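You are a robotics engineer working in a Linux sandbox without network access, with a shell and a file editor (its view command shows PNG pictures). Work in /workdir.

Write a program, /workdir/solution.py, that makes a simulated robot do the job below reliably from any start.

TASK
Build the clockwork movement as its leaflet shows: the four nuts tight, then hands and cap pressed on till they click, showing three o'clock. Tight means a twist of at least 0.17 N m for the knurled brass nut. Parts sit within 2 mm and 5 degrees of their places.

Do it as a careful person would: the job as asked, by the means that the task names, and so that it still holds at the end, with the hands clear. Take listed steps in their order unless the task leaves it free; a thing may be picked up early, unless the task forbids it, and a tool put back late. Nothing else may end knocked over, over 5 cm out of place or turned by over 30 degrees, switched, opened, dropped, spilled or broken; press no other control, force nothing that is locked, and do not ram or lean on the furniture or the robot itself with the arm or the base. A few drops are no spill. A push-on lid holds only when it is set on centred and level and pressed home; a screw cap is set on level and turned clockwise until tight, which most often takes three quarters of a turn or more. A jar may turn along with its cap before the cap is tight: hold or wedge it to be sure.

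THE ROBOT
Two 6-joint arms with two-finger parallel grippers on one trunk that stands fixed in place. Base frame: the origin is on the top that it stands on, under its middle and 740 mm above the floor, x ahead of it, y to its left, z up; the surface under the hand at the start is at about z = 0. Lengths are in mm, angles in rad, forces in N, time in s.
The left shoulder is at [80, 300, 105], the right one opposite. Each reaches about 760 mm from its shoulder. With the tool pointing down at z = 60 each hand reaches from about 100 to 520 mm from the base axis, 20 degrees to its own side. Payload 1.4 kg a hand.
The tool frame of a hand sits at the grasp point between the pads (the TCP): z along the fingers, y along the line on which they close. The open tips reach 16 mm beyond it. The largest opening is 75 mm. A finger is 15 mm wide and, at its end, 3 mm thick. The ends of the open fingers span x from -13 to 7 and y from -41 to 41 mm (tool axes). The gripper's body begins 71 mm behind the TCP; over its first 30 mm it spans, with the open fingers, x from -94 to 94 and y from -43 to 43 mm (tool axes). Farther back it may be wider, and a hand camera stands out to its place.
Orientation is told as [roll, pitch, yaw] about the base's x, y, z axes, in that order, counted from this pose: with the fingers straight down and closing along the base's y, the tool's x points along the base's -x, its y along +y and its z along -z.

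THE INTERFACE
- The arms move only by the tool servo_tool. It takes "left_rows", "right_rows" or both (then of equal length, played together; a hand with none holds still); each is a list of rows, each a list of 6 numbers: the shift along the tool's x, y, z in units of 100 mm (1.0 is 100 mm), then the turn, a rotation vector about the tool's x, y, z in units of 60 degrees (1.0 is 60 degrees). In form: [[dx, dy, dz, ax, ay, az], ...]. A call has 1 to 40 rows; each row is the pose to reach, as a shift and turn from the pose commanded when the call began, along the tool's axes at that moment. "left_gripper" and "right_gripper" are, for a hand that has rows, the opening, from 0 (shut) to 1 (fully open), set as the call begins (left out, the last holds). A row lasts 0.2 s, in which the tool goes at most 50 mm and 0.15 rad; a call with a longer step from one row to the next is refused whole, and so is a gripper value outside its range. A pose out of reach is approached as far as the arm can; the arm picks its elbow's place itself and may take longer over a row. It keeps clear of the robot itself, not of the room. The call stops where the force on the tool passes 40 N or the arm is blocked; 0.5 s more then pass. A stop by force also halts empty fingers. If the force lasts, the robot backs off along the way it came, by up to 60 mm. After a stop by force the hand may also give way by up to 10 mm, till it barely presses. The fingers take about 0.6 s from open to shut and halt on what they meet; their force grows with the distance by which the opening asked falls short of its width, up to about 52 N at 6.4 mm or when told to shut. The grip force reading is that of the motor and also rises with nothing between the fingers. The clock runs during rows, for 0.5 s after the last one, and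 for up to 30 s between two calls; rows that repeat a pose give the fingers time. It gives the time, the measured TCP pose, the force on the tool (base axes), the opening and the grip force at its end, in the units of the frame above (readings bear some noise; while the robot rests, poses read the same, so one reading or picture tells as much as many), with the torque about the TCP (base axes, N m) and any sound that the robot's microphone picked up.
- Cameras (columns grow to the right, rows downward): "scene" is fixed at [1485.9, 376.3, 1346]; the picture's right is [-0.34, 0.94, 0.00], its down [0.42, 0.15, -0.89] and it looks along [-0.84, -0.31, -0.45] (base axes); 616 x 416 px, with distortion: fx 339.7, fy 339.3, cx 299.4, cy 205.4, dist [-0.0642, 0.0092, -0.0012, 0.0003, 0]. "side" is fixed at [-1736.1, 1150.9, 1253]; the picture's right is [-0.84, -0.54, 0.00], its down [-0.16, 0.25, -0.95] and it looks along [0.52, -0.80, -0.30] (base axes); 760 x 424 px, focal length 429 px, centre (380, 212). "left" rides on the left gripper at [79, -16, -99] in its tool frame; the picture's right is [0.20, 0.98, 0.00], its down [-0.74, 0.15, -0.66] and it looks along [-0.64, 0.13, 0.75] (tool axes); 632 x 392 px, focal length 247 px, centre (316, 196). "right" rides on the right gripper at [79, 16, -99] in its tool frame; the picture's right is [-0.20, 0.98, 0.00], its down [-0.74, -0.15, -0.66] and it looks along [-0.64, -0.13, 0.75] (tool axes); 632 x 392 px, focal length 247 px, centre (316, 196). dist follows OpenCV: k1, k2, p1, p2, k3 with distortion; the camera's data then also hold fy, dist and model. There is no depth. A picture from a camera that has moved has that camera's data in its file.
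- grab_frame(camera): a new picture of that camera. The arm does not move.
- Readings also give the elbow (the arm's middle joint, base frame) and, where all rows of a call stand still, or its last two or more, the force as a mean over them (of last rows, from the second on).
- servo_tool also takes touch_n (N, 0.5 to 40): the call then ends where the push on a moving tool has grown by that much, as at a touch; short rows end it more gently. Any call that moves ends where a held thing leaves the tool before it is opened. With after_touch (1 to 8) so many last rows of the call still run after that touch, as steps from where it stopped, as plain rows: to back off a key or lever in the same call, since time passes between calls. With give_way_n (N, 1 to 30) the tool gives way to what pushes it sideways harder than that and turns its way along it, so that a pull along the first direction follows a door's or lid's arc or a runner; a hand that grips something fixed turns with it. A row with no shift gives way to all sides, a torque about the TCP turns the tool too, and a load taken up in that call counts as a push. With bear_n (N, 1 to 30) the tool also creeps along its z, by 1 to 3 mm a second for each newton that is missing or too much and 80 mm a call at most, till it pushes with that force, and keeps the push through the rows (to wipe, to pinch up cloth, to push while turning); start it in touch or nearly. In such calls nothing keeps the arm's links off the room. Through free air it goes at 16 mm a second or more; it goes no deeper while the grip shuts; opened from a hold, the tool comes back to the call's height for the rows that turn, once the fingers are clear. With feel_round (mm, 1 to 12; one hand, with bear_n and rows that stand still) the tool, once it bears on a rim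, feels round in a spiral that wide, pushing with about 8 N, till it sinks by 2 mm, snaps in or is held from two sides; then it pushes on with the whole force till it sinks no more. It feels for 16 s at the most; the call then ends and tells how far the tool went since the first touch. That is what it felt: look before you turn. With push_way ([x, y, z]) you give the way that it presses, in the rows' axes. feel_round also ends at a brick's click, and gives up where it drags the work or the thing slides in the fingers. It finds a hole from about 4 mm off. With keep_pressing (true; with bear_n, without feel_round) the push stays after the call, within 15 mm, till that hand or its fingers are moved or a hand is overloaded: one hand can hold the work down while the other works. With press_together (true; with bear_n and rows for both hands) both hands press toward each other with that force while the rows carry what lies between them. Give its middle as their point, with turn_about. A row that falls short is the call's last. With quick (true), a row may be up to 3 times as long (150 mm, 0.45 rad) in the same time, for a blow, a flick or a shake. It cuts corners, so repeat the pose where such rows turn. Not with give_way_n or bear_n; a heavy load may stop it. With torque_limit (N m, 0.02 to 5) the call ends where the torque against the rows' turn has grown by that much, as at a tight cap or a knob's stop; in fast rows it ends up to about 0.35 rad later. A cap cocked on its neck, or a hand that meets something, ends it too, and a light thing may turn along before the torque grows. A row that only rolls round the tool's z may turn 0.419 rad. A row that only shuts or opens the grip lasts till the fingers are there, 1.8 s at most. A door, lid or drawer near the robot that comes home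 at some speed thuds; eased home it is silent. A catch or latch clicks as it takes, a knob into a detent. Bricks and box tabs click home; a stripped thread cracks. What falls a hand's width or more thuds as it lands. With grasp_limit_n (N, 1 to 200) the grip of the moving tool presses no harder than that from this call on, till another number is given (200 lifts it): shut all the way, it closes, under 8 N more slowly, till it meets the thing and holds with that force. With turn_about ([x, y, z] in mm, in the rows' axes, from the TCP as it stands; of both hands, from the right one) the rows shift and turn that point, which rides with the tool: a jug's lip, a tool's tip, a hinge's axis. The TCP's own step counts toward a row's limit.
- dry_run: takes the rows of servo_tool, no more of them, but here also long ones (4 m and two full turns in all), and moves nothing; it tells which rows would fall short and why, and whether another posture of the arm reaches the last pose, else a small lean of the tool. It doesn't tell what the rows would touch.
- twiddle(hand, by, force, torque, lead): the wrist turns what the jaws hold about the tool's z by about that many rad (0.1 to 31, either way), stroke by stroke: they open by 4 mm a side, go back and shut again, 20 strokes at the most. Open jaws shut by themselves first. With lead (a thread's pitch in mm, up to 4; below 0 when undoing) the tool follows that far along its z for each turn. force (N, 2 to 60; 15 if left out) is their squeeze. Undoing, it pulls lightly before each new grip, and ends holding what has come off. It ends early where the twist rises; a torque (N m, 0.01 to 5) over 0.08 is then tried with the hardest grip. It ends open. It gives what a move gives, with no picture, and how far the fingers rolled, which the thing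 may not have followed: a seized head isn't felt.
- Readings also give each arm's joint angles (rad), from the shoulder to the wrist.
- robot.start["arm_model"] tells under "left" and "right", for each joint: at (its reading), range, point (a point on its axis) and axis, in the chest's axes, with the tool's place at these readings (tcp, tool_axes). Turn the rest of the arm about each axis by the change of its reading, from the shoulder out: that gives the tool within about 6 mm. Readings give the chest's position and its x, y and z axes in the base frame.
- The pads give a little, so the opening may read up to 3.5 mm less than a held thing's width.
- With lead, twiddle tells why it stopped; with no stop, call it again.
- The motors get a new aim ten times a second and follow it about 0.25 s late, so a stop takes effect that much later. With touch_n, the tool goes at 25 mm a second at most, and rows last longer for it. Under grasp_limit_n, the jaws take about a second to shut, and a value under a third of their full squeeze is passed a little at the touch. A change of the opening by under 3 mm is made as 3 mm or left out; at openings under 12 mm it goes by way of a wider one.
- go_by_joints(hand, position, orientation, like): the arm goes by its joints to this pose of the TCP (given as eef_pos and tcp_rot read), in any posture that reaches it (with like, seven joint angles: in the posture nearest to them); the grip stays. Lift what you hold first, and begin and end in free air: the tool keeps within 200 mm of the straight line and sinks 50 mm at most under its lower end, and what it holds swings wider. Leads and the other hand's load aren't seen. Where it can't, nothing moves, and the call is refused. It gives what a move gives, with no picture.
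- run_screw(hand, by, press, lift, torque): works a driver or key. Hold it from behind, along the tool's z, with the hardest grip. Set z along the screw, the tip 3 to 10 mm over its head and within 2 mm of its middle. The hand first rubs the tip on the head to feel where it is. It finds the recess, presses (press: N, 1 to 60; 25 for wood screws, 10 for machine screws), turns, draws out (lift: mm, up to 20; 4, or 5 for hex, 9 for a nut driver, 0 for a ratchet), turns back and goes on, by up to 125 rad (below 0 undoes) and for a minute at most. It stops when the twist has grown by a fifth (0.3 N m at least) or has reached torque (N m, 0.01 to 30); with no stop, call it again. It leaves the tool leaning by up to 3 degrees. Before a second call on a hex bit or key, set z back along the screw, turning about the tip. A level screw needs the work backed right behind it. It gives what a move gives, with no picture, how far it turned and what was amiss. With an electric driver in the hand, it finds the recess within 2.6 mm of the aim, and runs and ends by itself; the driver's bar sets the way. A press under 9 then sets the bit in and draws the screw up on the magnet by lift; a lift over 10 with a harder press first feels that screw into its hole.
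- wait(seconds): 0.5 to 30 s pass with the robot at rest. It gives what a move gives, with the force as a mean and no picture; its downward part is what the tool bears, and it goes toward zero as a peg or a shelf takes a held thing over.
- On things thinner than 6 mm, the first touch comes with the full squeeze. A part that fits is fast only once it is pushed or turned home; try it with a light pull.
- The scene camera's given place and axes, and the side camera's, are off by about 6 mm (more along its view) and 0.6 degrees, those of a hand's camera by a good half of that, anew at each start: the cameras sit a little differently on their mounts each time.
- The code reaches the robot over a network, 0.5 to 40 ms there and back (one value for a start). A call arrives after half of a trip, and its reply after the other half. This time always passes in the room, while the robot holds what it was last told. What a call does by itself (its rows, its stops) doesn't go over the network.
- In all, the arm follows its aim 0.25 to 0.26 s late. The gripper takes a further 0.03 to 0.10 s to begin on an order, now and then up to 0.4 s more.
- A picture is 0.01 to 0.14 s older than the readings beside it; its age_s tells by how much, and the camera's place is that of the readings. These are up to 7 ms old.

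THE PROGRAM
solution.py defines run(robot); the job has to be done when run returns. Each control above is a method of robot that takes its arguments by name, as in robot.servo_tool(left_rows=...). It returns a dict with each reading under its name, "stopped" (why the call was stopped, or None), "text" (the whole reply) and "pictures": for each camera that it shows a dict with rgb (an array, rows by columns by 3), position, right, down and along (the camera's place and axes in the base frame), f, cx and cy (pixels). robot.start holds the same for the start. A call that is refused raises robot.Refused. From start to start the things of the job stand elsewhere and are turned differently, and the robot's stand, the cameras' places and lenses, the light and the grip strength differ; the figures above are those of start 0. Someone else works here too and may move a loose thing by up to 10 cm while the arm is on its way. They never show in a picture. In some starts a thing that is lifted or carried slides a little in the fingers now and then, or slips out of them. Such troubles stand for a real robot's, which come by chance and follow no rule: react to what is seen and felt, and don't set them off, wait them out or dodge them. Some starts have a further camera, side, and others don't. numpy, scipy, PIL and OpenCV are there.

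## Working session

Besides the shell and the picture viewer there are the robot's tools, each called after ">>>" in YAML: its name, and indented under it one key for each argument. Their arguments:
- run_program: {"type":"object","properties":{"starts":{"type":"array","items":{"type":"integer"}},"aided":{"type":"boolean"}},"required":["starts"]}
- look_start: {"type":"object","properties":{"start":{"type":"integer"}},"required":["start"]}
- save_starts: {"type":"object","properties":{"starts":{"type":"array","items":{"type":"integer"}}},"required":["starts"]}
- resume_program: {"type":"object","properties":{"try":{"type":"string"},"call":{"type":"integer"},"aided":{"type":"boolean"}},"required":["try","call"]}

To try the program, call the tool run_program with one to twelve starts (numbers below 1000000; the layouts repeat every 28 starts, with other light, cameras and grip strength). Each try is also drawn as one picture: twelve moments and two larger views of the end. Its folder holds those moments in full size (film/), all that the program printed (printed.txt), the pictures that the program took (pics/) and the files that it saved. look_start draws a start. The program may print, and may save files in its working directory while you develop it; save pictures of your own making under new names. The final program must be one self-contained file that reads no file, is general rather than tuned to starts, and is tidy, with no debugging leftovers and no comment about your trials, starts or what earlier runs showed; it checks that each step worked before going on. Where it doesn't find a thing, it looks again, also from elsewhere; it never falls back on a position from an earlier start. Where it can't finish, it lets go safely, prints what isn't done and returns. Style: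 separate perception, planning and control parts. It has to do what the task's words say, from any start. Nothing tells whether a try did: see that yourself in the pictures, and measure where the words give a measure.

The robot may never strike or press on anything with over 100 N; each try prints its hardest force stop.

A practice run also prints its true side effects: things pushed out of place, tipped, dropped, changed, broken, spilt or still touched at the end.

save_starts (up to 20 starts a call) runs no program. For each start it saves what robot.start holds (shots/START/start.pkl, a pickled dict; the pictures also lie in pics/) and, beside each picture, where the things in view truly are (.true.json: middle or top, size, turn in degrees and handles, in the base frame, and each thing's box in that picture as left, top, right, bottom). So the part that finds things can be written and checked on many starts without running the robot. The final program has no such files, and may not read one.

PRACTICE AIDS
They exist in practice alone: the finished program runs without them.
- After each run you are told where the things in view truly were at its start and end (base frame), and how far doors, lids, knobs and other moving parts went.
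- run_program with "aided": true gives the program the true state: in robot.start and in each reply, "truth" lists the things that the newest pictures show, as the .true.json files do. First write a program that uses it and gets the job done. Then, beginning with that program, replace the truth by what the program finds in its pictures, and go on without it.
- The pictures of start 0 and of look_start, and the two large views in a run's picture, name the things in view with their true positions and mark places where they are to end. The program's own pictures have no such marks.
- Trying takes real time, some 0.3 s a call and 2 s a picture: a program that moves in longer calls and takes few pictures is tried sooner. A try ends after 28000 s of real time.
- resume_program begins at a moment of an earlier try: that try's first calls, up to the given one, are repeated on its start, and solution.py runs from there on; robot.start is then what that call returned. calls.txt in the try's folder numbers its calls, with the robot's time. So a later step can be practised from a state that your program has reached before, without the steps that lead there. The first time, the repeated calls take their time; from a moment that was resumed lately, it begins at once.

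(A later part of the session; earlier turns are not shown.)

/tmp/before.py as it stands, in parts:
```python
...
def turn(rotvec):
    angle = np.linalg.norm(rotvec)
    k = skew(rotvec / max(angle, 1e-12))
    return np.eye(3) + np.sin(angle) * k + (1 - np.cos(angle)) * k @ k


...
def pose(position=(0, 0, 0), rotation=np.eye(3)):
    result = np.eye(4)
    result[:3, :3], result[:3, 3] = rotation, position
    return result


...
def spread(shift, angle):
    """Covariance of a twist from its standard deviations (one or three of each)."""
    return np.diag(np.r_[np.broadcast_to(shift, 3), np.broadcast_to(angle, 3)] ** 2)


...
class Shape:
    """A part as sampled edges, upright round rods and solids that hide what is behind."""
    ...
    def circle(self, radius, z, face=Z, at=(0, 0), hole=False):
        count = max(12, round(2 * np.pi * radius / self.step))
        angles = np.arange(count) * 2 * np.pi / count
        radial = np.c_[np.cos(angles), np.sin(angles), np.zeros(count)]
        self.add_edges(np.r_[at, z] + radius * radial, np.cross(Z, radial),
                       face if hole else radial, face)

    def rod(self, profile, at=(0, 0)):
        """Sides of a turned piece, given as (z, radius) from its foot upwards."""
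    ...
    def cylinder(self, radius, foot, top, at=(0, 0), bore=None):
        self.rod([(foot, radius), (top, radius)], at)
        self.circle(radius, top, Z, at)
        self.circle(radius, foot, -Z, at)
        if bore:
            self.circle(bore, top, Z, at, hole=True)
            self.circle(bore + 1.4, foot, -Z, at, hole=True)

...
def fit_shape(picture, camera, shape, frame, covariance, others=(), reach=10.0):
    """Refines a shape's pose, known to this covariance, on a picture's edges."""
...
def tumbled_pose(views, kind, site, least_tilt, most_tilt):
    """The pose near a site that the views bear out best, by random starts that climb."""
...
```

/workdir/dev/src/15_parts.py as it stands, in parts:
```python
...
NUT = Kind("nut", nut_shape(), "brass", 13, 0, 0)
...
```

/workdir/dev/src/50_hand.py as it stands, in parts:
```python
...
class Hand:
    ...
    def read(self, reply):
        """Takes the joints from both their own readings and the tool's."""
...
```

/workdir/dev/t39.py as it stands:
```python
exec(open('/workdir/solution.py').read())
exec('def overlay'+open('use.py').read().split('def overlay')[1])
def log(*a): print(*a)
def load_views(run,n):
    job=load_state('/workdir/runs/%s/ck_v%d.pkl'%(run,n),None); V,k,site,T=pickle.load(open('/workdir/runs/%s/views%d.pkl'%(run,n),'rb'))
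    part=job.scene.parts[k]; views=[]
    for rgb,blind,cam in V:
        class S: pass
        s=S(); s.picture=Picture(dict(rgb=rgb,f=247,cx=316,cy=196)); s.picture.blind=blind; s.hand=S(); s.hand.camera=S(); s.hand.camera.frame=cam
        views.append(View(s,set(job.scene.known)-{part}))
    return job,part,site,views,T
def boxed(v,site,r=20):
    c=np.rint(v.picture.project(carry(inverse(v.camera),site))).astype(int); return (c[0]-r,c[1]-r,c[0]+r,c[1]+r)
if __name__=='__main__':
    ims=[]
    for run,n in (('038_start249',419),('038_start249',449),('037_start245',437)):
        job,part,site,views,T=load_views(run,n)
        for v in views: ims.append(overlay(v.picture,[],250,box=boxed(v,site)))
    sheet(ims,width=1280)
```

>>> run_program:
  starts: [253,257,258,259,260,261,262,263,264,265,266,267]
  aided: true

```text
start 253: the program ran to its end; ended at 1936 s after 1394 calls; force stops 0; side effects: none; picture: runs/041_start253/film.png
truly, at the start (base frame, mm): clock back plate middle [269.0, 108.0, 59.0], turned -86.0 degrees; great wheel middle [204.0, 340.0, 37.0], turned -92.0 degrees; minute wheel middle [303.0, 384.0, 37.0], turned -92.0 degrees; small wheel middle [300.0, 290.0, 37.0], turned -92.0 degrees; escape wheel middle [389.0, 379.0, 37.0], turned -92.0 degrees; blue steel anchor middle [385.0, 289.0, 37.0], turned -92.0 degrees; clock front plate middle [367.0, -256.0, 21.0], turned -104.0 degrees; clock dial middle [375.0, -74.0, 6.0], turned -91.0 degrees; plate rest middle [367.0, -256.0, 7.0], turned -104.0 degrees; peg board middle [289.0, 337.0, 15.0], turned -92.0 degrees; wick pin middle [411.0, 487.0, 66.0], turned -90.0 degrees; wick pin block middle [410.0, 510.0, 20.0], turned 0.0 degrees; wick pin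 middle [412.0, 535.0, 66.0], turned -90.0 degrees; wooden wick bridge middle [260.0, 490.0, 9.0], turned -4.0 degrees; clockwork leaflet middle [574.0, 95.0, 133.0], turned -90.0 degrees; candle mould foot middle [265.0, 635.0, 13.0], turned -90.0 degrees
truly, at the end (base frame, mm): clock back plate middle [274.0, 118.0, 59.0], turned -88.0 degrees; great wheel middle [225.0, 116.0, 50.0], turned 152.0 degrees; minute wheel middle [274.0, 118.0, 50.0], turned -160.0 degrees; small wheel middle [300.0, 146.0, 50.0], turned -88.0 degrees; escape wheel middle [322.0, 119.0, 50.0], turned -90.0 degrees; blue steel anchor middle [345.0, 121.0, 50.0], turned -88.0 degrees; clock front plate middle [274.0, 118.0, 85.0], turned -88.0 degrees; clock dial middle [278.0, 118.0, 88.0], turned -88.0 degrees; knurled brass nut middle [356.0, 69.0, 88.0], turned -31.0 degrees; knurled brass nut middle [352.0, 173.0, 89.0], turned -52.0 degrees; knurled brass nut middle [196.0, 63.0, 88.0], turned -113.0 degrees; short hour hand middle [275.0, 101.0, 97.0], turned -87.0 degrees; long minute hand middle [299.0, 118.0, 106.0], turned -89.0 degrees; domed brass cap middle [274.0, 118.0, 117.0], turned -59.0 degrees; peg board middle [289.0, 338.0, 15.0], turned -92.0 degrees; wooden wick bridge middle [260.0, 490.0, 9.0], turned -4.0 degrees
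nut: stopped in row 7 (right hand): the held thing left the tool; the commanded pose is now the measured one
nut: the fingers did not close on it
nut: it is not where it was
nut: the back plate is not seen where it was
nut: the back plate is not seen where it was
The movement is built.

start 257: the program ran to its end; ended at 1327 s after 961 calls; force stops 0; side effects: none; picture: runs/041_start257/film.png
truly, at the start (base frame, mm): clock back plate middle [286.0, 105.0, 59.0], turned -89.0 degrees; great wheel middle [215.0, 319.0, 37.0], turned -81.0 degrees; minute wheel middle [304.0, 380.0, 37.0], turned -81.0 degrees; small wheel middle [318.0, 287.0, 37.0], turned -81.0 degrees; escape wheel middle [389.0, 391.0, 37.0], turned -81.0 degrees; blue steel anchor middle [402.0, 302.0, 37.0], turned -81.0 degrees; clock front plate middle [332.0, -252.0, 21.0], turned -87.0 degrees; clock dial middle [385.0, -72.0, 6.0], turned -81.0 degrees; plate rest middle [332.0, -252.0, 7.0], turned -87.0 degrees; peg board middle [299.0, 332.0, 15.0], turned -81.0 degrees; wick pin middle [411.0, 487.0, 66.0], turned -90.0 degrees; wick pin block middle [410.0, 510.0, 20.0], turned 0.0 degrees; wick pin middle [412.0, 535.0, 66.0], turned -90.0 degrees; wooden wick bridge middle [260.0, 490.0, 9.0], turned -4.0 degrees; clockwork leaflet middle [574.0, 95.0, 133.0], turned -90.0 degrees; candle mould foot middle [265.0, 635.0, 13.0], turned -90.0 degrees
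truly, at the end (base frame, mm): clock back plate middle [286.0, 105.0, 59.0], turned -89.0 degrees; great wheel middle [238.0, 105.0, 50.0], turned -149.0 degrees; minute wheel middle [287.0, 105.0, 50.0], turned -161.0 degrees; small wheel middle [314.0, 133.0, 50.0], turned -180.0 degrees; escape wheel middle [334.0, 106.0, 50.0], turned -89.0 degrees; blue steel anchor middle [358.0, 105.0, 50.0], turned -89.0 degrees; clock front plate middle [287.0, 105.0, 85.0], turned -89.0 degrees; clock dial middle [291.0, 105.0, 87.0], turned -89.0 degrees; knurled brass nut middle [366.0, 158.0, 89.0], turned -41.0 degrees; knurled brass nut middle [367.0, 54.0, 88.0], turned -27.0 degrees; knurled brass nut middle [206.0, 156.0, 88.0], turned -65.0 degrees; knurled brass nut middle [207.0, 52.0, 88.0], turned 145.0 degrees; short hour hand middle [287.0, 88.0, 97.0], turned -88.0 degrees; long minute hand middle [312.0, 105.0, 106.0], turned -90.0 degrees; domed brass cap middle [286.0, 105.0, 117.0], turned 114.0 degrees; peg board middle [299.0, 333.0, 15.0], turned -81.0 degrees
The movement is built.

start 258: the program ran to its end; ended at 1355 s after 1091 calls; force stops 0; side effects: none; picture: runs/041_start258/film.png
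truly, at the start (base frame, mm): clock back plate middle [309.0, 106.0, 59.0], turned -84.0 degrees; great wheel middle [213.0, 342.0, 37.0], turned -86.0 degrees; minute wheel middle [306.0, 395.0, 37.0], turned -86.0 degrees; small wheel middle [312.0, 301.0, 37.0], turned -86.0 degrees; escape wheel middle [392.0, 399.0, 37.0], turned -86.0 degrees; blue steel anchor middle [397.0, 309.0, 37.0], turned -86.0 degrees; clock front plate middle [430.0, -269.0, 21.0], turned -84.0 degrees; clock dial middle [386.0, -75.0, 6.0], turned -80.0 degrees; plate rest middle [430.0, -269.0, 7.0], turned -84.0 degrees; peg board middle [297.0, 348.0, 15.0], turned -86.0 degrees; wick pin middle [411.0, 487.0, 66.0], turned -90.0 degrees; wick pin block middle [410.0, 510.0, 20.0], turned 0.0 degrees; wick pin middle [412.0, 535.0, 66.0], turned -90.0 degrees; wooden wick bridge middle [260.0, 490.0, 9.0], turned -4.0 degrees; clockwork leaflet middle [574.0, 95.0, 133.0], turned -90.0 degrees; candle mould foot middle [265.0, 635.0, 13.0], turned -90.0 degrees
truly, at the end (base frame, mm): clock back plate middle [309.0, 106.0, 59.0], turned -84.0 degrees; great wheel middle [261.0, 101.0, 50.0], turned 156.0 degrees; minute wheel middle [310.0, 106.0, 50.0], turned -156.0 degrees; small wheel middle [334.0, 136.0, 50.0], turned -85.0 degrees; escape wheel middle [357.0, 111.0, 50.0], turned -99.0 degrees; blue steel anchor middle [380.0, 113.0, 50.0], turned -84.0 degrees; clock front plate middle [309.0, 106.0, 85.0], turned -84.0 degrees; clock dial middle [314.0, 107.0, 87.0], turned -85.0 degrees; knurled brass nut middle [235.0, 46.0, 88.0], turned 52.0 degrees; knurled brass nut middle [384.0, 165.0, 88.0], turned 179.0 degrees; knurled brass nut middle [394.0, 62.0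, 88.0], turned 19.0 degrees; short hour hand middle [311.0, 90.0, 97.0], turned -83.0 degrees; long minute hand middle [335.0, 108.0, 106.0], turned -86.0 degrees; domed brass cap middle [309.0, 106.0, 117.0], turned -40.0 degrees; peg board middle [297.0, 348.0, 15.0], turned -86.0 degrees; wooden wick bridge middle [260.0, 490.0, 9.0], turned -4.0 degrees
cap: it is not where it was
The movement is built.

start 259: the program ran to its end; ended at 1435 s after 1077 calls; force stops 0; side effects: none; picture: runs/041_start259/film.png
truly, at the start (base frame, mm): clock back plate middle [309.0, 116.0, 59.0], turned -90.0 degrees; great wheel middle [225.0, 351.0, 37.0], turned -105.0 degrees; minute wheel middle [331.0, 372.0, 37.0], turned -105.0 degrees; small wheel middle [307.0, 281.0, 37.0], turned -105.0 degrees; escape wheel middle [413.0, 348.0, 37.0], turned -105.0 degrees; blue steel anchor middle [390.0, 261.0, 37.0], turned -105.0 degrees; clock front plate middle [428.0, -252.0, 21.0], turned -96.0 degrees; clock dial middle [387.0, -57.0, 6.0], turned -86.0 degrees; plate rest middle [428.0, -252.0, 7.0], turned -96.0 degrees; peg board middle [307.0, 329.0, 15.0], turned -105.0 degrees; wick pin middle [411.0, 487.0, 66.0], turned -90.0 degrees; wick pin block middle [410.0, 510.0, 20.0], turned 0.0 degrees; wick pin middle [412.0, 535.0, 66.0], turned -90.0 degrees; wooden wick bridge middle [260.0, 490.0, 9.0], turned -4.0 degrees; clockwork leaflet middle [574.0, 95.0, 133.0], turned -90.0 degrees; candle mould foot middle [265.0, 635.0, 13.0], turned -90.0 degrees
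truly, at the end (base frame, mm): clock back plate middle [309.0, 116.0, 59.0], turned -90.0 degrees; great wheel middle [261.0, 116.0, 50.0], turned 90.0 degrees; minute wheel middle [310.0, 116.0, 50.0], turned -163.0 degrees; small wheel middle [337.0, 143.0, 50.0], turned -90.0 degrees; escape wheel middle [357.0, 116.0, 50.0], turned -91.0 degrees; blue steel anchor middle [381.0, 115.0, 50.0], turned -91.0 degrees; clock front plate middle [310.0, 116.0, 85.0], turned -90.0 degrees; clock dial middle [314.0, 116.0, 88.0], turned -90.0 degrees; knurled brass nut middle [389.0, 168.0, 88.0], turned 36.0 degrees; knurled brass nut middle [389.0, 64.0, 88.0], turned 94.0 degrees; knurled brass nut middle [229.0, 64.0, 88.0], turned -91.0 degrees; short hour hand middle [310.0, 99.0, 97.0], turned -89.0 degrees; long minute hand middle [335.0, 115.0, 106.0], turned -91.0 degrees; domed brass cap middle [309.0, 116.0, 117.0], turned -32.0 degrees; peg board middle [308.0, 329.0, 15.0], turned -105.0 degrees; wick pin middle [411.0, 487.0, 66.0], turned -90.0 degrees
great wheel: stopped in row 8 (left hand): the held thing left the tool; the commanded pose is now the measured one
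The movement is built.

start 260: the program ran to its end; ended at 1378 s after 1200 calls; force stops 0; side effects: none; picture: runs/041_start260/film.png
truly, at the start (base frame, mm): clock back plate middle [331.0, 100.0, 59.0], turned -90.0 degrees; great wheel middle [238.0, 297.0, 37.0], turned -87.0 degrees; minute wheel middle [332.0, 350.0, 37.0], turned -87.0 degrees; small wheel middle [337.0, 256.0, 37.0], turned -87.0 degrees; escape wheel middle [418.0, 352.0, 37.0], turned -87.0 degrees; blue steel anchor middle [422.0, 262.0, 37.0], turned -87.0 degrees; clock front plate middle [336.0, -269.0, 21.0], turned -77.0 degrees; clock dial middle [396.0, -93.0, 6.0], turned -82.0 degrees; peg board middle [322.0, 302.0, 15.0], turned -87.0 degrees; plate rest middle [336.0, -269.0, 7.0], turned -77.0 degrees; wick pin middle [411.0, 487.0, 66.0], turned -90.0 degrees; wick pin block middle [410.0, 510.0, 20.0], turned 0.0 degrees; wick pin middle [412.0, 535.0, 66.0], turned -90.0 degrees; wooden wick bridge middle [260.0, 490.0, 9.0], turned -4.0 degrees; clockwork leaflet middle [574.0, 95.0, 133.0], turned -90.0 degrees; candle mould foot middle [265.0, 635.0, 13.0], turned -90.0 degrees
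truly, at the end (base frame, mm): clock back plate middle [331.0, 101.0, 59.0], turned -90.0 degrees; great wheel middle [282.0, 101.0, 50.0], turned -150.0 degrees; minute wheel middle [330.0, 100.0, 50.0], turned -163.0 degrees; small wheel middle [358.0, 128.0, 50.0], turned -90.0 degrees; escape wheel middle [378.0, 101.0, 50.0], turned -89.0 degrees; blue steel anchor middle [402.0, 101.0, 50.0], turned -89.0 degrees; clock front plate middle [330.0, 100.0, 85.0], turned -90.0 degrees; clock dial middle [335.0, 100.0, 88.0], turned -90.0 degrees; knurled brass nut middle [251.0, 153.0, 89.0], turned -130.0 degrees; knurled brass nut middle [411.0, 153.0, 88.0], turned -166.0 degrees; knurled brass nut middle [411.0, 49.0, 88.0], turned -43.0 degrees; knurled brass nut middle [251.0, 49.0, 88.0], turned 58.0 degrees; short hour hand middle [331.0, 84.0, 97.0], turned -89.0 degrees; long minute hand middle [356.0, 100.0, 106.0], turned -91.0 degrees; domed brass cap middle [331.0, 101.0, 117.0], turned 137.0 degrees; wick pin middle [411.0, 487.0, 66.0], turned -90.0 degrees
hour hand: it is not where it was
The movement is built.

start 261: the program ran to its end; ended at 1507 s after 1284 calls; force stops 0; side effects: none; picture: runs/041_start261/film.png
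truly, at the start (base frame, mm): clock back plate middle [331.0, 113.0, 59.0], turned -90.0 degrees; great wheel middle [217.0, 339.0, 37.0], turned -92.0 degrees; minute wheel middle [315.0, 383.0, 37.0], turned -92.0 degrees; small wheel middle [312.0, 289.0, 37.0], turned -92.0 degrees; escape wheel middle [401.0, 378.0, 37.0], turned -92.0 degrees; blue steel anchor middle [397.0, 288.0, 37.0], turned -92.0 degrees; clock front plate middle [395.0, -247.0, 21.0], turned -81.0 degrees; clock dial middle [381.0, -74.0, 6.0], turned -94.0 degrees; plate rest middle [395.0, -247.0, 7.0], turned -81.0 degrees; peg board middle [302.0, 336.0, 15.0], turned -92.0 degrees; wick pin middle [411.0, 487.0, 66.0], turned -90.0 degrees; wick pin block middle [410.0, 510.0, 20.0], turned 0.0 degrees; wick pin middle [412.0, 535.0, 66.0], turned -90.0 degrees; wooden wick bridge middle [260.0, 490.0, 9.0], turned -4.0 degrees; clockwork leaflet middle [574.0, 95.0, 133.0], turned -90.0 degrees; candle mould foot middle [265.0, 635.0, 13.0], turned -90.0 degrees
truly, at the end (base frame, mm): clock back plate middle [331.0, 113.0, 59.0], turned -90.0 degrees; great wheel middle [283.0, 113.0, 50.0], turned -90.0 degrees; minute wheel middle [331.0, 112.0, 50.0], turned -163.0 degrees; small wheel middle [359.0, 139.0, 50.0], turned 179.0 degrees; escape wheel middle [379.0, 112.0, 50.0], turned -90.0 degrees; blue steel anchor middle [403.0, 112.0, 50.0], turned -91.0 degrees; clock front plate middle [331.0, 113.0, 85.0], turned -90.0 degrees; clock dial middle [336.0, 112.0, 88.0], turned -91.0 degrees; knurled brass nut middle [411.0, 164.0, 89.0], turned 18.0 degrees; knurled brass nut middle [251.0, 61.0, 88.0], turned -178.0 degrees; knurled brass nut middle [411.0,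 60.0, 88.0], turned 70.0 degrees; short hour hand middle [331.0, 96.0, 97.0], turned -89.0 degrees; long minute hand middle [356.0, 112.0, 106.0], turned -91.0 degrees; domed brass cap middle [331.0, 113.0, 117.0], turned -31.0 degrees; peg board middle [302.0, 336.0, 15.0], turned -92.0 degrees; wooden wick bridge middle [260.0, 490.0, 9.0], turned -4.0 degrees
anchor: something is in the fingers' way
nut: stopped in row 7 (left hand): the held thing left the tool; the commanded pose is now the measured one
The movement is built.

start 262: the program ran to its end; ended at 1317 s after 1060 calls; force stops 0; side effects: none; picture: runs/041_start262/film.png
truly, at the start (base frame, mm): clock back plate middle [293.0, 101.0, 59.0], turned -88.0 degrees; great wheel middle [229.0, 308.0, 37.0], turned -96.0 degrees; minute wheel middle [331.0, 344.0, 37.0], turned -96.0 degrees; small wheel middle [320.0, 251.0, 37.0], turned -96.0 degrees; escape wheel middle [416.0, 333.0, 37.0], turned -96.0 degrees; blue steel anchor middle [405.0, 243.0, 37.0], turned -96.0 degrees; clock front plate middle [358.0, -266.0, 21.0], turned -84.0 degrees; clock dial middle [384.0, -83.0, 6.0], turned -84.0 degrees; plate rest middle [358.0, -266.0, 7.0], turned -84.0 degrees; peg board middle [314.0, 299.0, 15.0], turned -96.0 degrees; wick pin middle [411.0, 487.0, 66.0], turned -90.0 degrees; wick pin block middle [410.0, 510.0, 20.0], turned 0.0 degrees; wick pin middle [412.0, 535.0, 66.0], turned -90.0 degrees; wooden wick bridge middle [260.0, 490.0, 9.0], turned -4.0 degrees; clockwork leaflet middle [574.0, 95.0, 133.0], turned -90.0 degrees; candle mould foot middle [265.0, 635.0, 13.0], turned -90.0 degrees
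truly, at the end (base frame, mm): clock back plate middle [294.0, 101.0, 59.0], turned -87.0 degrees; great wheel middle [245.0, 99.0, 50.0], turned -148.0 degrees; minute wheel middle [294.0, 101.0, 50.0], turned -161.0 degrees; small wheel middle [320.0, 130.0, 50.0], turned -87.0 degrees; escape wheel middle [341.0, 103.0, 50.0], turned -106.0 degrees; blue steel anchor middle [365.0, 104.0, 50.0], turned -87.0 degrees; clock front plate middle [294.0, 101.0, 85.0], turned -87.0 degrees; clock dial middle [298.0, 102.0, 87.0], turned -88.0 degrees; knurled brass nut middle [376.0, 53.0, 88.0], turned 109.0 degrees; knurled brass nut middle [371.0, 157.0, 88.0], turned 0.0 degrees; knurled brass nut middle [216.0, 46.0, 88.0], turned -53.0 degrees; short hour hand middle [294.0, 85.0, 97.0], turned -87.0 degrees; long minute hand middle [319.0, 103.0, 106.0], turned -86.0 degrees; domed brass cap middle [294.0, 101.0, 117.0], turned -110.0 degrees; wooden wick bridge middle [260.0, 490.0, 9.0], turned -4.0 degrees; wick pin middle [411.0, 487.0, 66.0], turned -90.0 degrees
The movement is built.

start 263: the program ran to its end; ended at 1322 s after 1097 calls; force stops 0; side effects: none; picture: runs/041_start263/film.png
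truly, at the start (base frame, mm): clock back plate middle [324.0, 102.0, 59.0], turned -83.0 degrees; great wheel middle [236.0, 306.0, 37.0], turned -89.0 degrees; minute wheel middle [332.0, 355.0, 37.0], turned -89.0 degrees; small wheel middle [334.0, 261.0, 37.0], turned -89.0 degrees; escape wheel middle [418.0, 355.0, 37.0], turned -89.0 degrees; blue steel anchor middle [420.0, 265.0, 37.0], turned -89.0 degrees; clock front plate middle [349.0, -272.0, 21.0], turned -96.0 degrees; clock dial middle [382.0, -78.0, 6.0], turned -89.0 degrees; knurled brass nut middle [91.0, -19.0, 7.0], turned -127.0 degrees; knurled brass nut middle [71.0, -109.0, 7.0], turned -108.0 degrees; knurled brass nut middle [151.0, -131.0, 7.0], turned -76.0 degrees; knurled brass nut middle [165.0, -265.0, 7.0], turned -82.0 degrees; short hour hand middle [229.0, -126.0, 5.0], turned -58.0 degrees; long minute hand middle [211.0, -64.0, 4.0], turned -88.0 degrees; domed brass cap middle [114.0, 52.0, 6.0], turned -98.0 degrees; plate rest middle [349.0, -272.0, 7.0], turned -96.0 degrees
truly, at the end (base frame, mm): clock back plate middle [324.0, 102.0, 59.0], turned -83.0 degrees; great wheel middle [276.0, 96.0, 50.0], turned -143.0 degrees; minute wheel middle [324.0, 102.0, 50.0], turned -156.0 degrees; small wheel middle [349.0, 132.0, 50.0], turned 7.0 degrees; escape wheel middle [372.0, 108.0, 50.0], turned -83.0 degrees; blue steel anchor middle [395.0, 111.0, 50.0], turned -83.0 degrees; clock front plate middle [324.0, 102.0, 85.0], turned -83.0 degrees; clock dial middle [329.0, 102.0, 87.0], turned -83.0 degrees; knurled brass nut middle [238.0, 145.0, 88.0], turned -128.0 degrees; knurled brass nut middle [397.0, 163.0, 88.0], turned -26.0 degrees; knurled brass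 nut middle [409.0, 60.0, 88.0], turned -34.0 degrees; knurled brass nut middle [251.0, 41.0, 88.0], turned -44.0 degrees; short hour hand middle [327.0, 86.0, 97.0], turned -81.0 degrees; long minute hand middle [349.0, 105.0, 106.0], turned -84.0 degrees; domed brass cap middle [324.0, 102.0, 117.0], turned -46.0 degrees; wick pin middle [411.0, 487.0, 66.0], turned -90.0 degrees
The movement is built.

start 264: the program ran to its end; ended at 1406 s after 789 calls; force stops 0; side effects: none; picture: runs/041_start264/film.png
truly, at the start (base frame, mm): clock back plate middle [378.0, 61.0, 59.0], turned -92.0 degrees; great wheel middle [217.0, 302.0, 37.0], turned -102.0 degrees; minute wheel middle [322.0, 329.0, 37.0], turned -102.0 degrees; escape wheel middle [406.0, 310.0, 37.0], turned -102.0 degrees; blue steel anchor middle [387.0, 221.0, 37.0], turned -102.0 degrees; clock front plate middle [448.0, -302.0, 21.0], turned -91.0 degrees; clock dial middle [439.0, -116.0, 6.0], turned -85.0 degrees; plate rest middle [448.0, -302.0, 7.0], turned -91.0 degrees; peg board middle [301.0, 285.0, 15.0], turned -102.0 degrees; wick pin middle [461.0, 437.0, 66.0], turned -90.0 degrees; wooden wick bridge middle [310.0, 440.0, 9.0], turned -4.0 degrees; wick pin block middle [460.0, 460.0, 20.0], turned 0.0 degrees; wick pin middle [462.0, 485.0, 66.0], turned -90.0 degrees; candle mould foot middle [315.0, 585.0, 13.0], turned -90.0 degrees; clockwork leaflet middle [624.0, 45.0, 133.0], turned -90.0 degrees; candle mould leaflet middle [624.0, 605.0, 133.0], turned -90.0 degrees
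truly, at the end (base frame, mm): clock back plate middle [378.0, 61.0, 59.0], turned -92.0 degrees; great wheel middle [330.0, 62.0, 50.0], turned -152.0 degrees; minute wheel middle [379.0, 61.0, 50.0], turned -164.0 degrees; small wheel middle [407.0, 88.0, 50.0], turned 178.0 degrees; escape wheel middle [426.0, 59.0, 50.0], turned -91.0 degrees; blue steel anchor middle [450.0, 58.0, 50.0], turned -92.0 degrees; clock front plate middle [379.0, 61.0, 85.0], turned -91.0 degrees; clock dial middle [383.0, 61.0, 88.0], turned -92.0 degrees; knurled brass nut middle [457.0, 6.0, 88.0], turned -53.0 degrees; knurled brass nut middle [460.0, 110.0, 88.0], turned -34.0 degrees; knurled brass nut middle [297.0, 12.0, 88.0], turned -26.0 degrees; short hour hand middle [377.0, 45.0, 97.0], turned -94.0 degrees; long minute hand middle [404.0, 60.0, 106.0], turned -93.0 degrees; domed brass cap middle [378.0, 61.0, 117.0], turned -18.0 degrees; wooden wick bridge middle [310.0, 440.0, 9.0], turned -4.0 degrees; peg board middle [301.0, 285.0, 15.0], turned -101.0 degrees
The movement is built.

start 265: the program ran to its end; ended at 1389 s after 1191 calls; force stops 0; side effects: none; picture: runs/041_start265/film.png
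truly, at the start (base frame, mm): clock back plate middle [295.0, 90.0, 59.0], turned -90.0 degrees; great wheel middle [229.0, 290.0, 37.0], turned -82.0 degrees; minute wheel middle [318.0, 351.0, 37.0], turned -82.0 degrees; small wheel middle [332.0, 258.0, 37.0], turned -82.0 degrees; escape wheel middle [404.0, 361.0, 37.0], turned -82.0 degrees; blue steel anchor middle [416.0, 272.0, 37.0], turned -82.0 degrees; clock front plate middle [372.0, -250.0, 21.0], turned -85.0 degrees; clock dial middle [390.0, -79.0, 6.0], turned -79.0 degrees; plate rest middle [372.0, -250.0, 7.0], turned -85.0 degrees; peg board middle [313.0, 302.0, 15.0], turned -82.0 degrees; wick pin middle [411.0, 487.0, 66.0], turned -90.0 degrees; wick pin block middle [410.0, 510.0, 20.0], turned 0.0 degrees; wick pin middle [412.0, 535.0, 66.0], turned -90.0 degrees; wooden wick bridge middle [260.0, 490.0, 9.0], turned -4.0 degrees; clockwork leaflet middle [574.0, 95.0, 133.0], turned -90.0 degrees; candle mould foot middle [265.0, 635.0, 13.0], turned -90.0 degrees
truly, at the end (base frame, mm): clock back plate middle [295.0, 91.0, 59.0], turned -90.0 degrees; great wheel middle [247.0, 90.0, 50.0], turned -151.0 degrees; minute wheel middle [295.0, 90.0, 50.0], turned -162.0 degrees; small wheel middle [323.0, 118.0, 50.0], turned -88.0 degrees; escape wheel middle [343.0, 91.0, 50.0], turned -90.0 degrees; blue steel anchor middle [367.0, 91.0, 50.0], turned -89.0 degrees; clock front plate middle [295.0, 90.0, 85.0], turned -89.0 degrees; clock dial middle [300.0, 90.0, 88.0], turned -90.0 degrees; knurled brass nut middle [375.0, 143.0, 89.0], turned -77.0 degrees; knurled brass nut middle [375.0, 39.0, 88.0], turned 28.0 degrees; knurled brass nut middle [215.0, 38.0, 88.0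], turned -43.0 degrees; short hour hand middle [296.0, 74.0, 97.0], turned -89.0 degrees; long minute hand middle [321.0, 90.0, 106.0], turned -91.0 degrees; domed brass cap middle [295.0, 91.0, 117.0], turned -29.0 degrees; wooden wick bridge middle [260.0, 490.0, 9.0], turned -4.0 degrees; wick pin middle [411.0, 487.0, 66.0], turned -90.0 degrees
nut: it is not where it was
The movement is built.

start 266: the program ran to its end; ended at 1369 s after 1129 calls; force stops 0; side effects: none; picture: runs/041_start266/film.png
truly, at the start (base frame, mm): clock back plate middle [293.0, 112.0, 59.0], turned -85.0 degrees; great wheel middle [231.0, 313.0, 37.0], turned -87.0 degrees; minute wheel middle [325.0, 365.0, 37.0], turned -87.0 degrees; small wheel middle [330.0, 271.0, 37.0], turned -87.0 degrees; escape wheel middle [411.0, 368.0, 37.0], turned -87.0 degrees; blue steel anchor middle [415.0, 279.0, 37.0], turned -87.0 degrees; clock front plate middle [427.0, -256.0, 21.0], turned -111.0 degrees; clock dial middle [383.0, -68.0, 6.0], turned -81.0 degrees; plate rest middle [427.0, -256.0, 7.0], turned -111.0 degrees; peg board middle [316.0, 318.0, 15.0], turned -87.0 degrees; wick pin middle [411.0, 487.0, 66.0], turned -90.0 degrees; wick pin block middle [410.0, 510.0, 20.0], turned 0.0 degrees; wick pin middle [412.0, 535.0, 66.0], turned -90.0 degrees; wooden wick bridge middle [260.0, 490.0, 9.0], turned -4.0 degrees; clockwork leaflet middle [574.0, 95.0, 133.0], turned -90.0 degrees; candle mould foot middle [265.0, 635.0, 13.0], turned -90.0 degrees
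truly, at the end (base frame, mm): clock back plate middle [293.0, 113.0, 59.0], turned -85.0 degrees; great wheel middle [245.0, 108.0, 50.0], turned -145.0 degrees; minute wheel middle [293.0, 113.0, 50.0], turned -157.0 degrees; small wheel middle [318.0, 143.0, 50.0], turned -85.0 degrees; escape wheel middle [341.0, 117.0, 50.0], turned -85.0 degrees; blue steel anchor middle [364.0, 119.0, 50.0], turned -85.0 degrees; clock front plate middle [293.0, 112.0, 85.0], turned -85.0 degrees; clock dial middle [298.0, 113.0, 87.0], turned -85.0 degrees; knurled brass nut middle [368.0, 172.0, 88.0], turned -89.0 degrees; knurled brass nut middle [377.0, 68.0, 88.0], turned 97.0 degrees; knurled brass nut middle [218.0, 54.0, 88.0], turned -78.0 degrees; short hour hand middle [295.0, 96.0, 97.0], turned -84.0 degrees; long minute hand middle [319.0, 114.0, 106.0], turned -86.0 degrees; domed brass cap middle [293.0, 113.0, 117.0], turned -17.0 degrees; wick pin middle [411.0, 487.0, 66.0], turned -90.0 degrees; peg board middle [316.0, 317.0, 15.0], turned -86.0 degrees
nut: stopped in row 15 (right hand): the held thing left the tool; the commanded pose is now the measured one
dial: it is not where it was
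The movement is built.

start 267: the program ran to its end; ended at 1330 s after 1070 calls; force stops 0; side effects: none; picture: runs/041_start267/film.png
truly, at the start (base frame, mm): clock back plate middle [332.0, 114.0, 59.0], turned -92.0 degrees; great wheel middle [269.0, 309.0, 37.0], turned -89.0 degrees; minute wheel middle [365.0, 358.0, 37.0], turned -89.0 degrees; small wheel middle [367.0, 264.0, 37.0], turned -89.0 degrees; escape wheel middle [451.0, 357.0, 37.0], turned -89.0 degrees; blue steel anchor middle [452.0, 267.0, 37.0], turned -89.0 degrees; clock front plate middle [456.0, -257.0, 21.0], turned -87.0 degrees; clock dial middle [431.0, -77.0, 6.0], turned -82.0 degrees; peg board middle [354.0, 310.0, 15.0], turned -89.0 degrees; plate rest middle [456.0, -257.0, 7.0], turned -87.0 degrees; wick pin middle [461.0, 487.0, 66.0], turned -90.0 degrees; wooden wick bridge middle [310.0, 490.0, 9.0], turned -4.0 degrees; wick pin block middle [460.0, 510.0, 20.0], turned 0.0 degrees; wick pin middle [462.0, 535.0, 66.0], turned -90.0 degrees; clockwork leaflet middle [624.0, 95.0, 133.0], turned -90.0 degrees; candle mould foot middle [315.0, 635.0, 13.0], turned -90.0 degrees
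truly, at the end (base frame, mm): clock back plate middle [332.0, 115.0, 59.0], turned -92.0 degrees; great wheel middle [283.0, 117.0, 50.0], turned -152.0 degrees; minute wheel middle [332.0, 114.0, 50.0], turned -165.0 degrees; small wheel middle [361.0, 141.0, 50.0], turned -3.0 degrees; escape wheel middle [380.0, 113.0, 50.0], turned -91.0 degrees; blue steel anchor middle [403.0, 112.0, 50.0], turned -92.0 degrees; clock front plate middle [332.0, 115.0, 85.0], turned -92.0 degrees; clock dial middle [336.0, 115.0, 87.0], turned -92.0 degrees; knurled brass nut middle [414.0, 163.0, 88.0], turned -58.0 degrees; knurled brass nut middle [410.0, 59.0, 88.0], turned -98.0 degrees; knurled brass nut middle [250.0, 66.0, 88.0], turned -66.0 degrees; knurled brass nut middle [254.0, 170.0, 88.0], turned 44.0 degrees; short hour hand middle [331.0, 98.0, 97.0], turned -91.0 degrees; long minute hand middle [357.0, 113.0, 106.0], turned -93.0 degrees; domed brass cap middle [332.0, 115.0, 117.0], turned -14.0 degrees; wooden wick bridge middle [310.0, 490.0, 9.0], turned -4.0 degrees
The movement is built.
```

```bash
cd /workdir/dev; for s in 258 262; do grep -n "^escape\|^anchor\|^front\|escapwh" ../runs/041_start$s/log.txt | sed -e 's/.*\(escapwh [^]]*]\).*/\1/' | cut -c1-80; done; awk '/MISHAP.*held thing/{p=1} p' ../runs/041_start253/log.txt | grep -v "CKPT\|dry \|stroke\|settle" | sed -e 's/|[!]*\(dia\|anc\|fropla\|[a-z]*whe\|houhan\|minhan\|cap\) [0-9.]*\/[0-9]*\/[0-9]*//g' -e 's/  */ /g' -e 's/\[ /[/g' | grep -v "^ look [0-9]* right [a-z!]* [0-9./]*\(|nut [0-9./]*\)*$" | cut -c1-170 | head -64
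```

```text
84:escape wheel left  room 8.8 lean 9/9 score 15.1 [390. 396.  10.]
escapwh [391, 399, 64, -98, 0]
escapwh [356, 112, 116, -97, 1]
escapwh [357, 111, 52, -99, 0]
106:anchor left  room 9.0 lean 9/9 score 15.5 [405. 307.   9.]
129:front plate right  room 9.0 lean 23/23 score 13.1 [ 423. -272.   14.]
83:escape wheel left  room 9.0 lean 5/4 score 15.6 [408. 329.  10.]
escapwh [415, 333, 68, -95, 1]
escapwh [342, 104, 122, -104, 0]
escapwh [341, 102, 110, -105, 1]
escapwh [342, 103, 55, -105, 0]
escapwh [342, 103, 50, -106, 1]
110:anchor left  room 9.0 lean 9/9 score 15.6 [407. 239.   9.]
133:front plate right  room 9.0 lean 18/18 score 13.6 [ 345. -269.   14.]
MISHAP 699 nut stopped in row 7 (right hand): the held thing left the tool; the commanded pose is now the measured one
 look 705 right +nut 0.75
 true: brassnu [205, -255, 7, 0, 180]
 pose [202. -250. 6.] tilt 4 219 0.72 [0.79, 0.8, 0.83, 0.83, 0.76]
 pose [203. -252. 10.] tilt 61 32 0.36 [0.45, 0.42, 0.41, 0.38, 0.32]
 pose [202. -249. 7.] tilt 179 250 0.72 [0.76, 0.76, 0.82, 0.82, 0.79]
 pose [202. -249. 6.] tilt 0 231 0.73 [0.78, 0.8, 0.86, 0.88, 0.78]
nut right room 8.8 lean 28/28 score 11.4 [72. -27. 1.]
 travel 784 spare 2.0 [2.1 -0.0 2.6 | 0.1 -0.1 -0.5]
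 at grip [-0.6 0.4 1.5 | -0.1 -0.2 0.2]
 width 23.6 [-1.7 0.0 1.0 | -0.3 0.1 0.2]
 look 792 right held [2.0 -0.2 -1.2 | 0.8 1.5 0.0]|nut 0.79/55/2
 true: brassnu [80, -32, 22, 0, 0]
 travel 796 spare 2.0 [0.1 0.1 -4.0 | -0.7 0.2 0.0]
 look 797 right held [2.0 -0.2 -1.3 | 0.5 1.3 -1.2]|nut 0.77/57/0|bacpla 0.57/115/10|nut 0.57/51/4
 true: brassnu [186, 154, 109, 0, 1]
 gate 801 t 834 [0.5 -0.1 0.5 | 0.3 -0.0 -0.1] F [-1.2 0.5 -0.3] w 23.6
 lowered 802 t 835 [0.3 -0.1 0.6 | 0.4 -0.0 -0.1] F [0.2 1.3 1.2] w 23.6
 look 803 right held [2.2 -0.1 -1.3 | 0.4 2.1 -1.3]|nut 0.65/56/2|bacpla 0.63/70/8|nut 0.61/43/2
 true: brassnu [185, 154, 94, 0, 0]
 seated 803 t 835 [0.0 0.1 0.3 | -0.4 -0.4 0.0] F [0.2 1.3 1.2] w 23.6
 released 806 t 838 [0.1 0.3 0.4 | -0.7 -0.8 -0.1] F [0. -0.7 -0.4] w 36.5
 travel 810 spare 2.0 [-2.1 -0.9 1.3 | -0.5 0.3 0.4]
 look 811 left bacpla 0.61/331/2|nut 0.71/99/1|nut 0.56/99/2
 look 842 left bacpla 0.60/341/2|nut 0.73/101/1|nut 0.55/99/0
 true: brassnu [185, 154, 89, 0, 0]
 nut at [-80.05 52.01 80.17] turned 38.2 True
nut right ASIDE room 6.5 lean 39/40 score 8.3 tilt 179 -> 102 tip [-2. -3. 8.] [203. -249. 14.]
 travel 852 spare 2.0 [0.6 -2.1 1.9 | 0.6 0.2 -1.4]
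 at grip [1.5 1.7 2.1 | 0.2 -0.1 -0.4]
 width 23.0 [1.9 1.0 2.2 | -0.3 -0.2 -0.3]
 look 862 right held [0.8 -0.6 5.6 | -2.8 4.6 -3.0]|nut 0.67/79/0
 true: brassnu [202, -258, 27, 0, 180]
 travel 866 spare 10.9 [-1.4 -0.7 -0.2 | 0.1 0.2 0.2]
 look 867 right held [0.5 -0.1 6.1 | -2.9 4.1 -2.9]|nut 0.55/77/2|bacpla 0.50/324/8|nut 0.45/84/1
 true: brassnu [256, -47, 38, 0, 94]
 gate 869 t 1034 [0.8 0.8 6.2 | 0.1 0.0 -0.0] F [0.1 0.5 0.6] w 23.0
 lowered 870 t 1036 [0.6 0.7 -1.0 | 0.2 -0.1 0.1] F [-0.1 0.3 1.6] w 23.0
 true: brassnu [257, -46, 13, 0, 90]
 released 873 t 1039 [1.0 2.8 -2.5 | -0.0 0.8 -7.8] F [0.5 1.5 -0.1] w 37.0
 look 885 right bacpla 0.55/237/6|!!nut 0.36/100/6
 look 888 right bacpla 0.53/220/7|!!nut 0.36/101/4
 site [248. -40. 16.] 0.55
 site [252. -52. 40.] 0.31
 site [272. -36. 4.] 0.24
 pose [251. -39. 11.] tilt 25 -5 0.29 [0.21, 0.28, 0.58, 0.33, 0.21]
 pose [252. -37. 12.] tilt 90 122 0.54 [0.63, 0.52, 0.67, 0.58, 0.59]
 pose [252. -38. 13.] tilt 130 -19 0.27 [0.27, 0.31, 0.39, 0.29, 0.21]
nut right ASIDE room 6.5 lean 39/37 score 8.0 tilt 90 -> 14 tip [1. 3. 9.] [257. -33. 12.]
 travel 905 spare 2.0 [-2.1 1.5 2.3 | 0.3 0.3 1.1]
 look 906 right bacpla 0.52/325/8|!!nut 0.64/13/8|nut 0.55/87/1|nut 0.63/95/1
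 at grip [-0.8 -1.0 -0.1 | -0.3 -0.1 -0.0]
 width 23.6 [-0.7 -0.9 -0.6 | -0.0 -0.1 -0.1]
 look 914 right held [0.7 -0.5 -5.4 | 2.3 -3.1 3.7]|nut 0.65/54/1|bacpla 0.49/294/6|nut 0.69/42/1
 true: brassnu [256, -48, 29, 0, 91]
 travel 918 spare 2.0 [1.1 0.9 1.5 | -0.2 -0.3 0.1]
 look 919 right held [1.1 -0.5 -5.6 | 1.4 -3.3 3.5]|nut 0.59/54/1|bacpla 0.56/181/14
 true: brassnu [258, -46, 37, 0, 163]
 gate 924 t 1121 [0.9 0.8 8.4 | -0.0 0.0 0.1] F [0.5 1.3 1.9] w 23.6
 lowered 926 t 1124 [0.8 1.0 8.1 | 0.0 0.1 0.1] F [0.4 1.2 3.7] w 23.6
 look 929 right minhan 0.82/123/3|!!nut 0.64/91/46|NEAR nut False 0.70
 released 932 t 1128 [1.7 3.4 3.1 | 0.4 10.5 6.9] F [0.3 0.5 -0.3] w 36.5
 look 935 right bacpla 0.55/72/2|nut 0.62/101/0|+nut 0.77
 look 944 right bacpla 0.52/245/5|!!nut 0.34/100/5|nut 0.71/100/19
```

```bash
cd /workdir/dev; awk '/look 944/{p=1} p' ../runs/041_start253/log.txt | grep  "^nut\|MISHAP\|true:\|pose\|at grip\|width\|travel\|lowered\|released\|NEAR" | sed -e 's/|[!]*\(dia\|anc\|fropla\|[a-z]*whe\|houhan\|minhan\|cap\) [0-9.]*\/[0-9]*\/[0-9]*//g' -e 's/  */ /g' -e 's/\[ /[/g' -e 's/\(pose.*\) \[.*/\1/' | cut -c1-150 | head -52; ls ../runs/041*/views*
```

```text
 pose [252. -36. 5.] tilt 2 221 0.70
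 pose [253. -36. 5.] tilt 58 38 0.37
 pose [252. -36. 6.] tilt 176 249 0.69
 pose [252. -37. 5.] tilt 0 230 0.70
nut right ASIDE room 3.7 lean 37/40 score 3.6 tilt 176 -> 102 tip [2. -3. 8.] [252. -37. 13.]
 travel 973 spare 2.0 [-0.1 0.1 -0.7 | 0.2 1.1 -0.1]
 at grip [-4.1 2.5 6.5 | 0.0 -0.1 0.8]
 width 0.0 [0.7 8.7 4.7 | 2.2 -1.9 0.4]
MISHAP 980 nut the fingers did not close on it
nut left ASIDE room 4.7 lean 40/38 score 5.8 tilt 171 -> 102 tip [3. -3. 7.] [252. -38. 14.]
 travel 987 spare 2.0 [3.2 -0.6 3.0 | -0.2 -0.2 0.3]
 look 988 left !!bacpla 0.36/165/41|!!nut 0.35/36/9|!!nut 0.14/109/5|NEAR nut False 0.71
MISHAP 989 nut it is not where it was
 pose [271. -19. 5.] tilt 3 220 0.70
 pose [269. -19. 9.] tilt 58 1 0.30
 pose [271. -18. 6.] tilt 175 248 0.69
 pose [264. -21. 7.] tilt 0 218 0.68
nut right ASIDE room 3.4 lean 43/40 score 4.2 tilt 175 -> 102 tip [-4. 0. 8.] [271. -19. 13.]
 travel 1027 spare 2.0 [-0.3 0.1 2.2 | 0.1 -0.2 0.8]
 at grip [-2.9 -4.1 0.0 | -0.5 0.4 -0.5]
 width 23.2 [0.1 -1.7 -0.1 | -0.3 -0.0 -0.5]
 true: backpl [273, 117, 59, -88, 0] greatwh [225, 115, 50, 152, 0] minutwh [274, 117, 50, -160, 0] smallwh [300, 145, 50, -88, 0] escapwh [321, 118, 
 travel 1038 spare 6.8 [0.0 0.0 0.3 | -0.4 0.1 -0.3]
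 true: brassnu [258, -47, 40, 0, 106]
 lowered 1044 t 1328 [0.5 -0.2 -0.5 | 0.1 -0.0 0.1] F [0. 0.3 0.3] w 23.2
 look 1047 right !!dia 0.84/88/101|!!nut 0.22/109/23|NEAR nut False 0.35
 true: brassnu [262, -49, 13, 0, 90]
 look 1050 right !!dia 0.79/87/133|!!nut 0.26/109/23|NEAR nut False 0.37
 released 1050 t 1333 [0.6 -0.3 -0.6 | 0.1 -0.0 0.0] F [-0.3 -0.7 -0.6] w 36.3
 true: brassnu [351, 172, 88, 0, 0]
 pose [256. -38. 13.] tilt 36 19 0.34
 pose [257. -38. 12.] tilt 90 133 0.54
 pose [257. -39. 13.] tilt 137 5 0.31
 pose [258. -39. 7.] tilt 0 12 0.32
nut left ASIDE room 1.6 lean 36/40 score 1.3 tilt 90 -> 26 tip [-0. 0. 4.] [261. -44. 12.]
 travel 1086 spare 2.0 [2.7 -0.6 2.5 | -0.0 0.4 0.2]
 at grip [-0.8 0.5 1.3 | -0.1 -0.4 -0.2]
 width 23.2 [-0.1 0.2 1.1 | -0.0 -0.6 -0.2]
 true: brassnu [261, -47, 33, 0, 89]
 travel 1099 spare 5.9 [-0.6 0.7 -0.6 | -0.1 0.2 0.2]
 true: brassnu [187, -55, 32, 0, 24]
 lowered 1104 t 1422 [-0.1 -0.8 2.8 | -0.0 0.0 -0.2] F [0.2 0.4 -0.2] w 23.2
 look 1107 left dia 0.65/69/23|!!nut 0.10/98/18|NEAR nut False 0.84
 true: brassnu [181, -67, 7, 0, 0]
 look 1110 left dia 0.66/80/16|!!nut 0.09/98/8|NEAR nut False 0.82
 released 1110 t 1427 [0.5 0.0 2.6 | 0.1 0.1 -0.2] F [-0.1 0.3 0.1] w 36.1
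 pose [174. -60. 7.] tilt 5 210 0.68
 pose [171. -58. 10.] tilt 58 -4 0.29
 pose [175. -60. 8.] tilt 176 177 0.58
 pose [174. -61. 7.] tilt 0 223 0.69
nut left room 9.0 lean 0/1 score 17.1 [174. -61. 0.]
 travel 1146 spare 2.0 [3.3 0.4 2.7 | -0.5 0.1 0.6]
../runs/041_start253/views1024.pkl
../runs/041_start253/views1080.pkl
../runs/041_start253/views1142.pkl
../runs/041_start253/views732.pkl
../runs/041_start253/views903.pkl
../runs/041_start253/views962.pkl
../runs/041_start259/views72.pkl
../runs/041_start261/views575.pkl
../runs/041_start261/views942.pkl
../runs/041_start266/views878.pkl
```

```bash
cd /workdir/dev; cat > t50.py <<'E'
__name__='x'; exec(open('t39.py').read())
def log(*a): pass
def variant(end,b=2.9):
    s=Shape(1.5); s.cylinder(12.1,3.2,13); s.circle(2.9,13,Z,hole=True)
    s.rod([(0,7.9),(3.2,7.9)]); s.circle(b,0,-Z,hole=True); s.circle(7.9,3.2,Z)
    if end is not None: s.circle(7.9,0,end)
    return s
VS={'none':variant(None),'full':variant(-Z),'near':variant(0*Z)}
cases=[('037_start245',265,'inv'),('040_start253',743,'inv'),('041_start253',732,'inv'),('041_start253',1024,'inv'),('041_start253',1142,'up'),('037_start241',83,'up'),('041_start253',903,'side'),('041_start253',1080,'side'),('037_start241',143,'side'),('037_start245',143,'side'),('037_start245',321,'side')]
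for run,n,w in cases[int(sys.argv[1])::2]:
    job,part,site,views,T=load_views(run,n); out=[]
    NUT.shape=VS['full']
    if w=='side':
        f=tumbled_pose(views,NUT,site,1,2.1); F=[f,f@pose((0,0,16.2),turn(X*np.pi))]
    else: F=[tumbled_pose(views,NUT,site,*t) for t in ((0,1),(2.1,3.2))]
    for name,s in VS.items():
        r=[]
        for f in F:
            fits=[fit_shape(v.picture,v.camera,s,f,spread(1.5,0.04)) for v in views]; c=sum(x.count+10 for x in fits); su=sum(x.support*x.count for x in fits)/c
            r.append('%.0f(%.2f)'%((su-.3)*c,su))
        if w=='side':
            NUT.shape=s; r.append('dir %.1f'%(tumbled_pose(views,NUT,site,1,2.1)[:3,2]@F[0][:3,2]))
        out.append(name+' '+'/'.join(r))
    print(run,n,w,' | '.join(out),flush=True)
E
python t50.py 0 > /tmp/a.txt & python t50.py 1 > /tmp/b.txt; wait; cat /tmp/a.txt /tmp/b.txt | sort -k3
```

```text
037_start245 265 inv none 179(0.63)/256(0.70) | full 179(0.63)/279(0.65) | near 179(0.63)/288(0.70)
040_start253 743 inv none 216(0.70)/255(0.70) | full 216(0.70)/231(0.59) | near 216(0.70)/256(0.66)
041_start253 732 inv none 218(0.73)/250(0.71) | full 218(0.73)/228(0.60) | near 218(0.73)/247(0.67)
041_start253 1024 inv none 219(0.70)/250(0.69) | full 219(0.70)/230(0.59) | near 219(0.70)/254(0.66)
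041_start253 903 side none 106(0.49)/122(0.54)/dir -1.0 | full 134(0.50)/108(0.49)/dir 1.0 | near 117(0.49)/108(0.49)/dir 1.0
041_start253 1080 side none 134(0.54)/114(0.50)/dir -1.0 | full 147(0.52)/107(0.46)/dir 1.0 | near 146(0.53)/107(0.47)/dir 1.0
037_start245 143 side none 181(0.62)/144(0.56)/dir 1.0 | full 209(0.61)/139(0.51)/dir 1.0 | near 201(0.62)/142(0.52)/dir 1.0
037_start241 143 side none 182(0.62)/142(0.54)/dir 1.0 | full 203(0.60)/120(0.47)/dir 1.0 | near 193(0.60)/134(0.50)/dir 1.0
037_start245 321 side none 184(0.63)/151(0.57)/dir 1.0 | full 214(0.62)/145(0.52)/dir 1.0 | near 206(0.63)/146(0.53)/dir 1.0
041_start253 1142 up none 212(0.69)/172(0.57) | full 212(0.69)/120(0.45) | near 212(0.69)/149(0.51)
037_start241 83 up none 252(0.76)/184(0.59) | full 252(0.76)/136(0.47) | near 252(0.76)/162(0.53)
```

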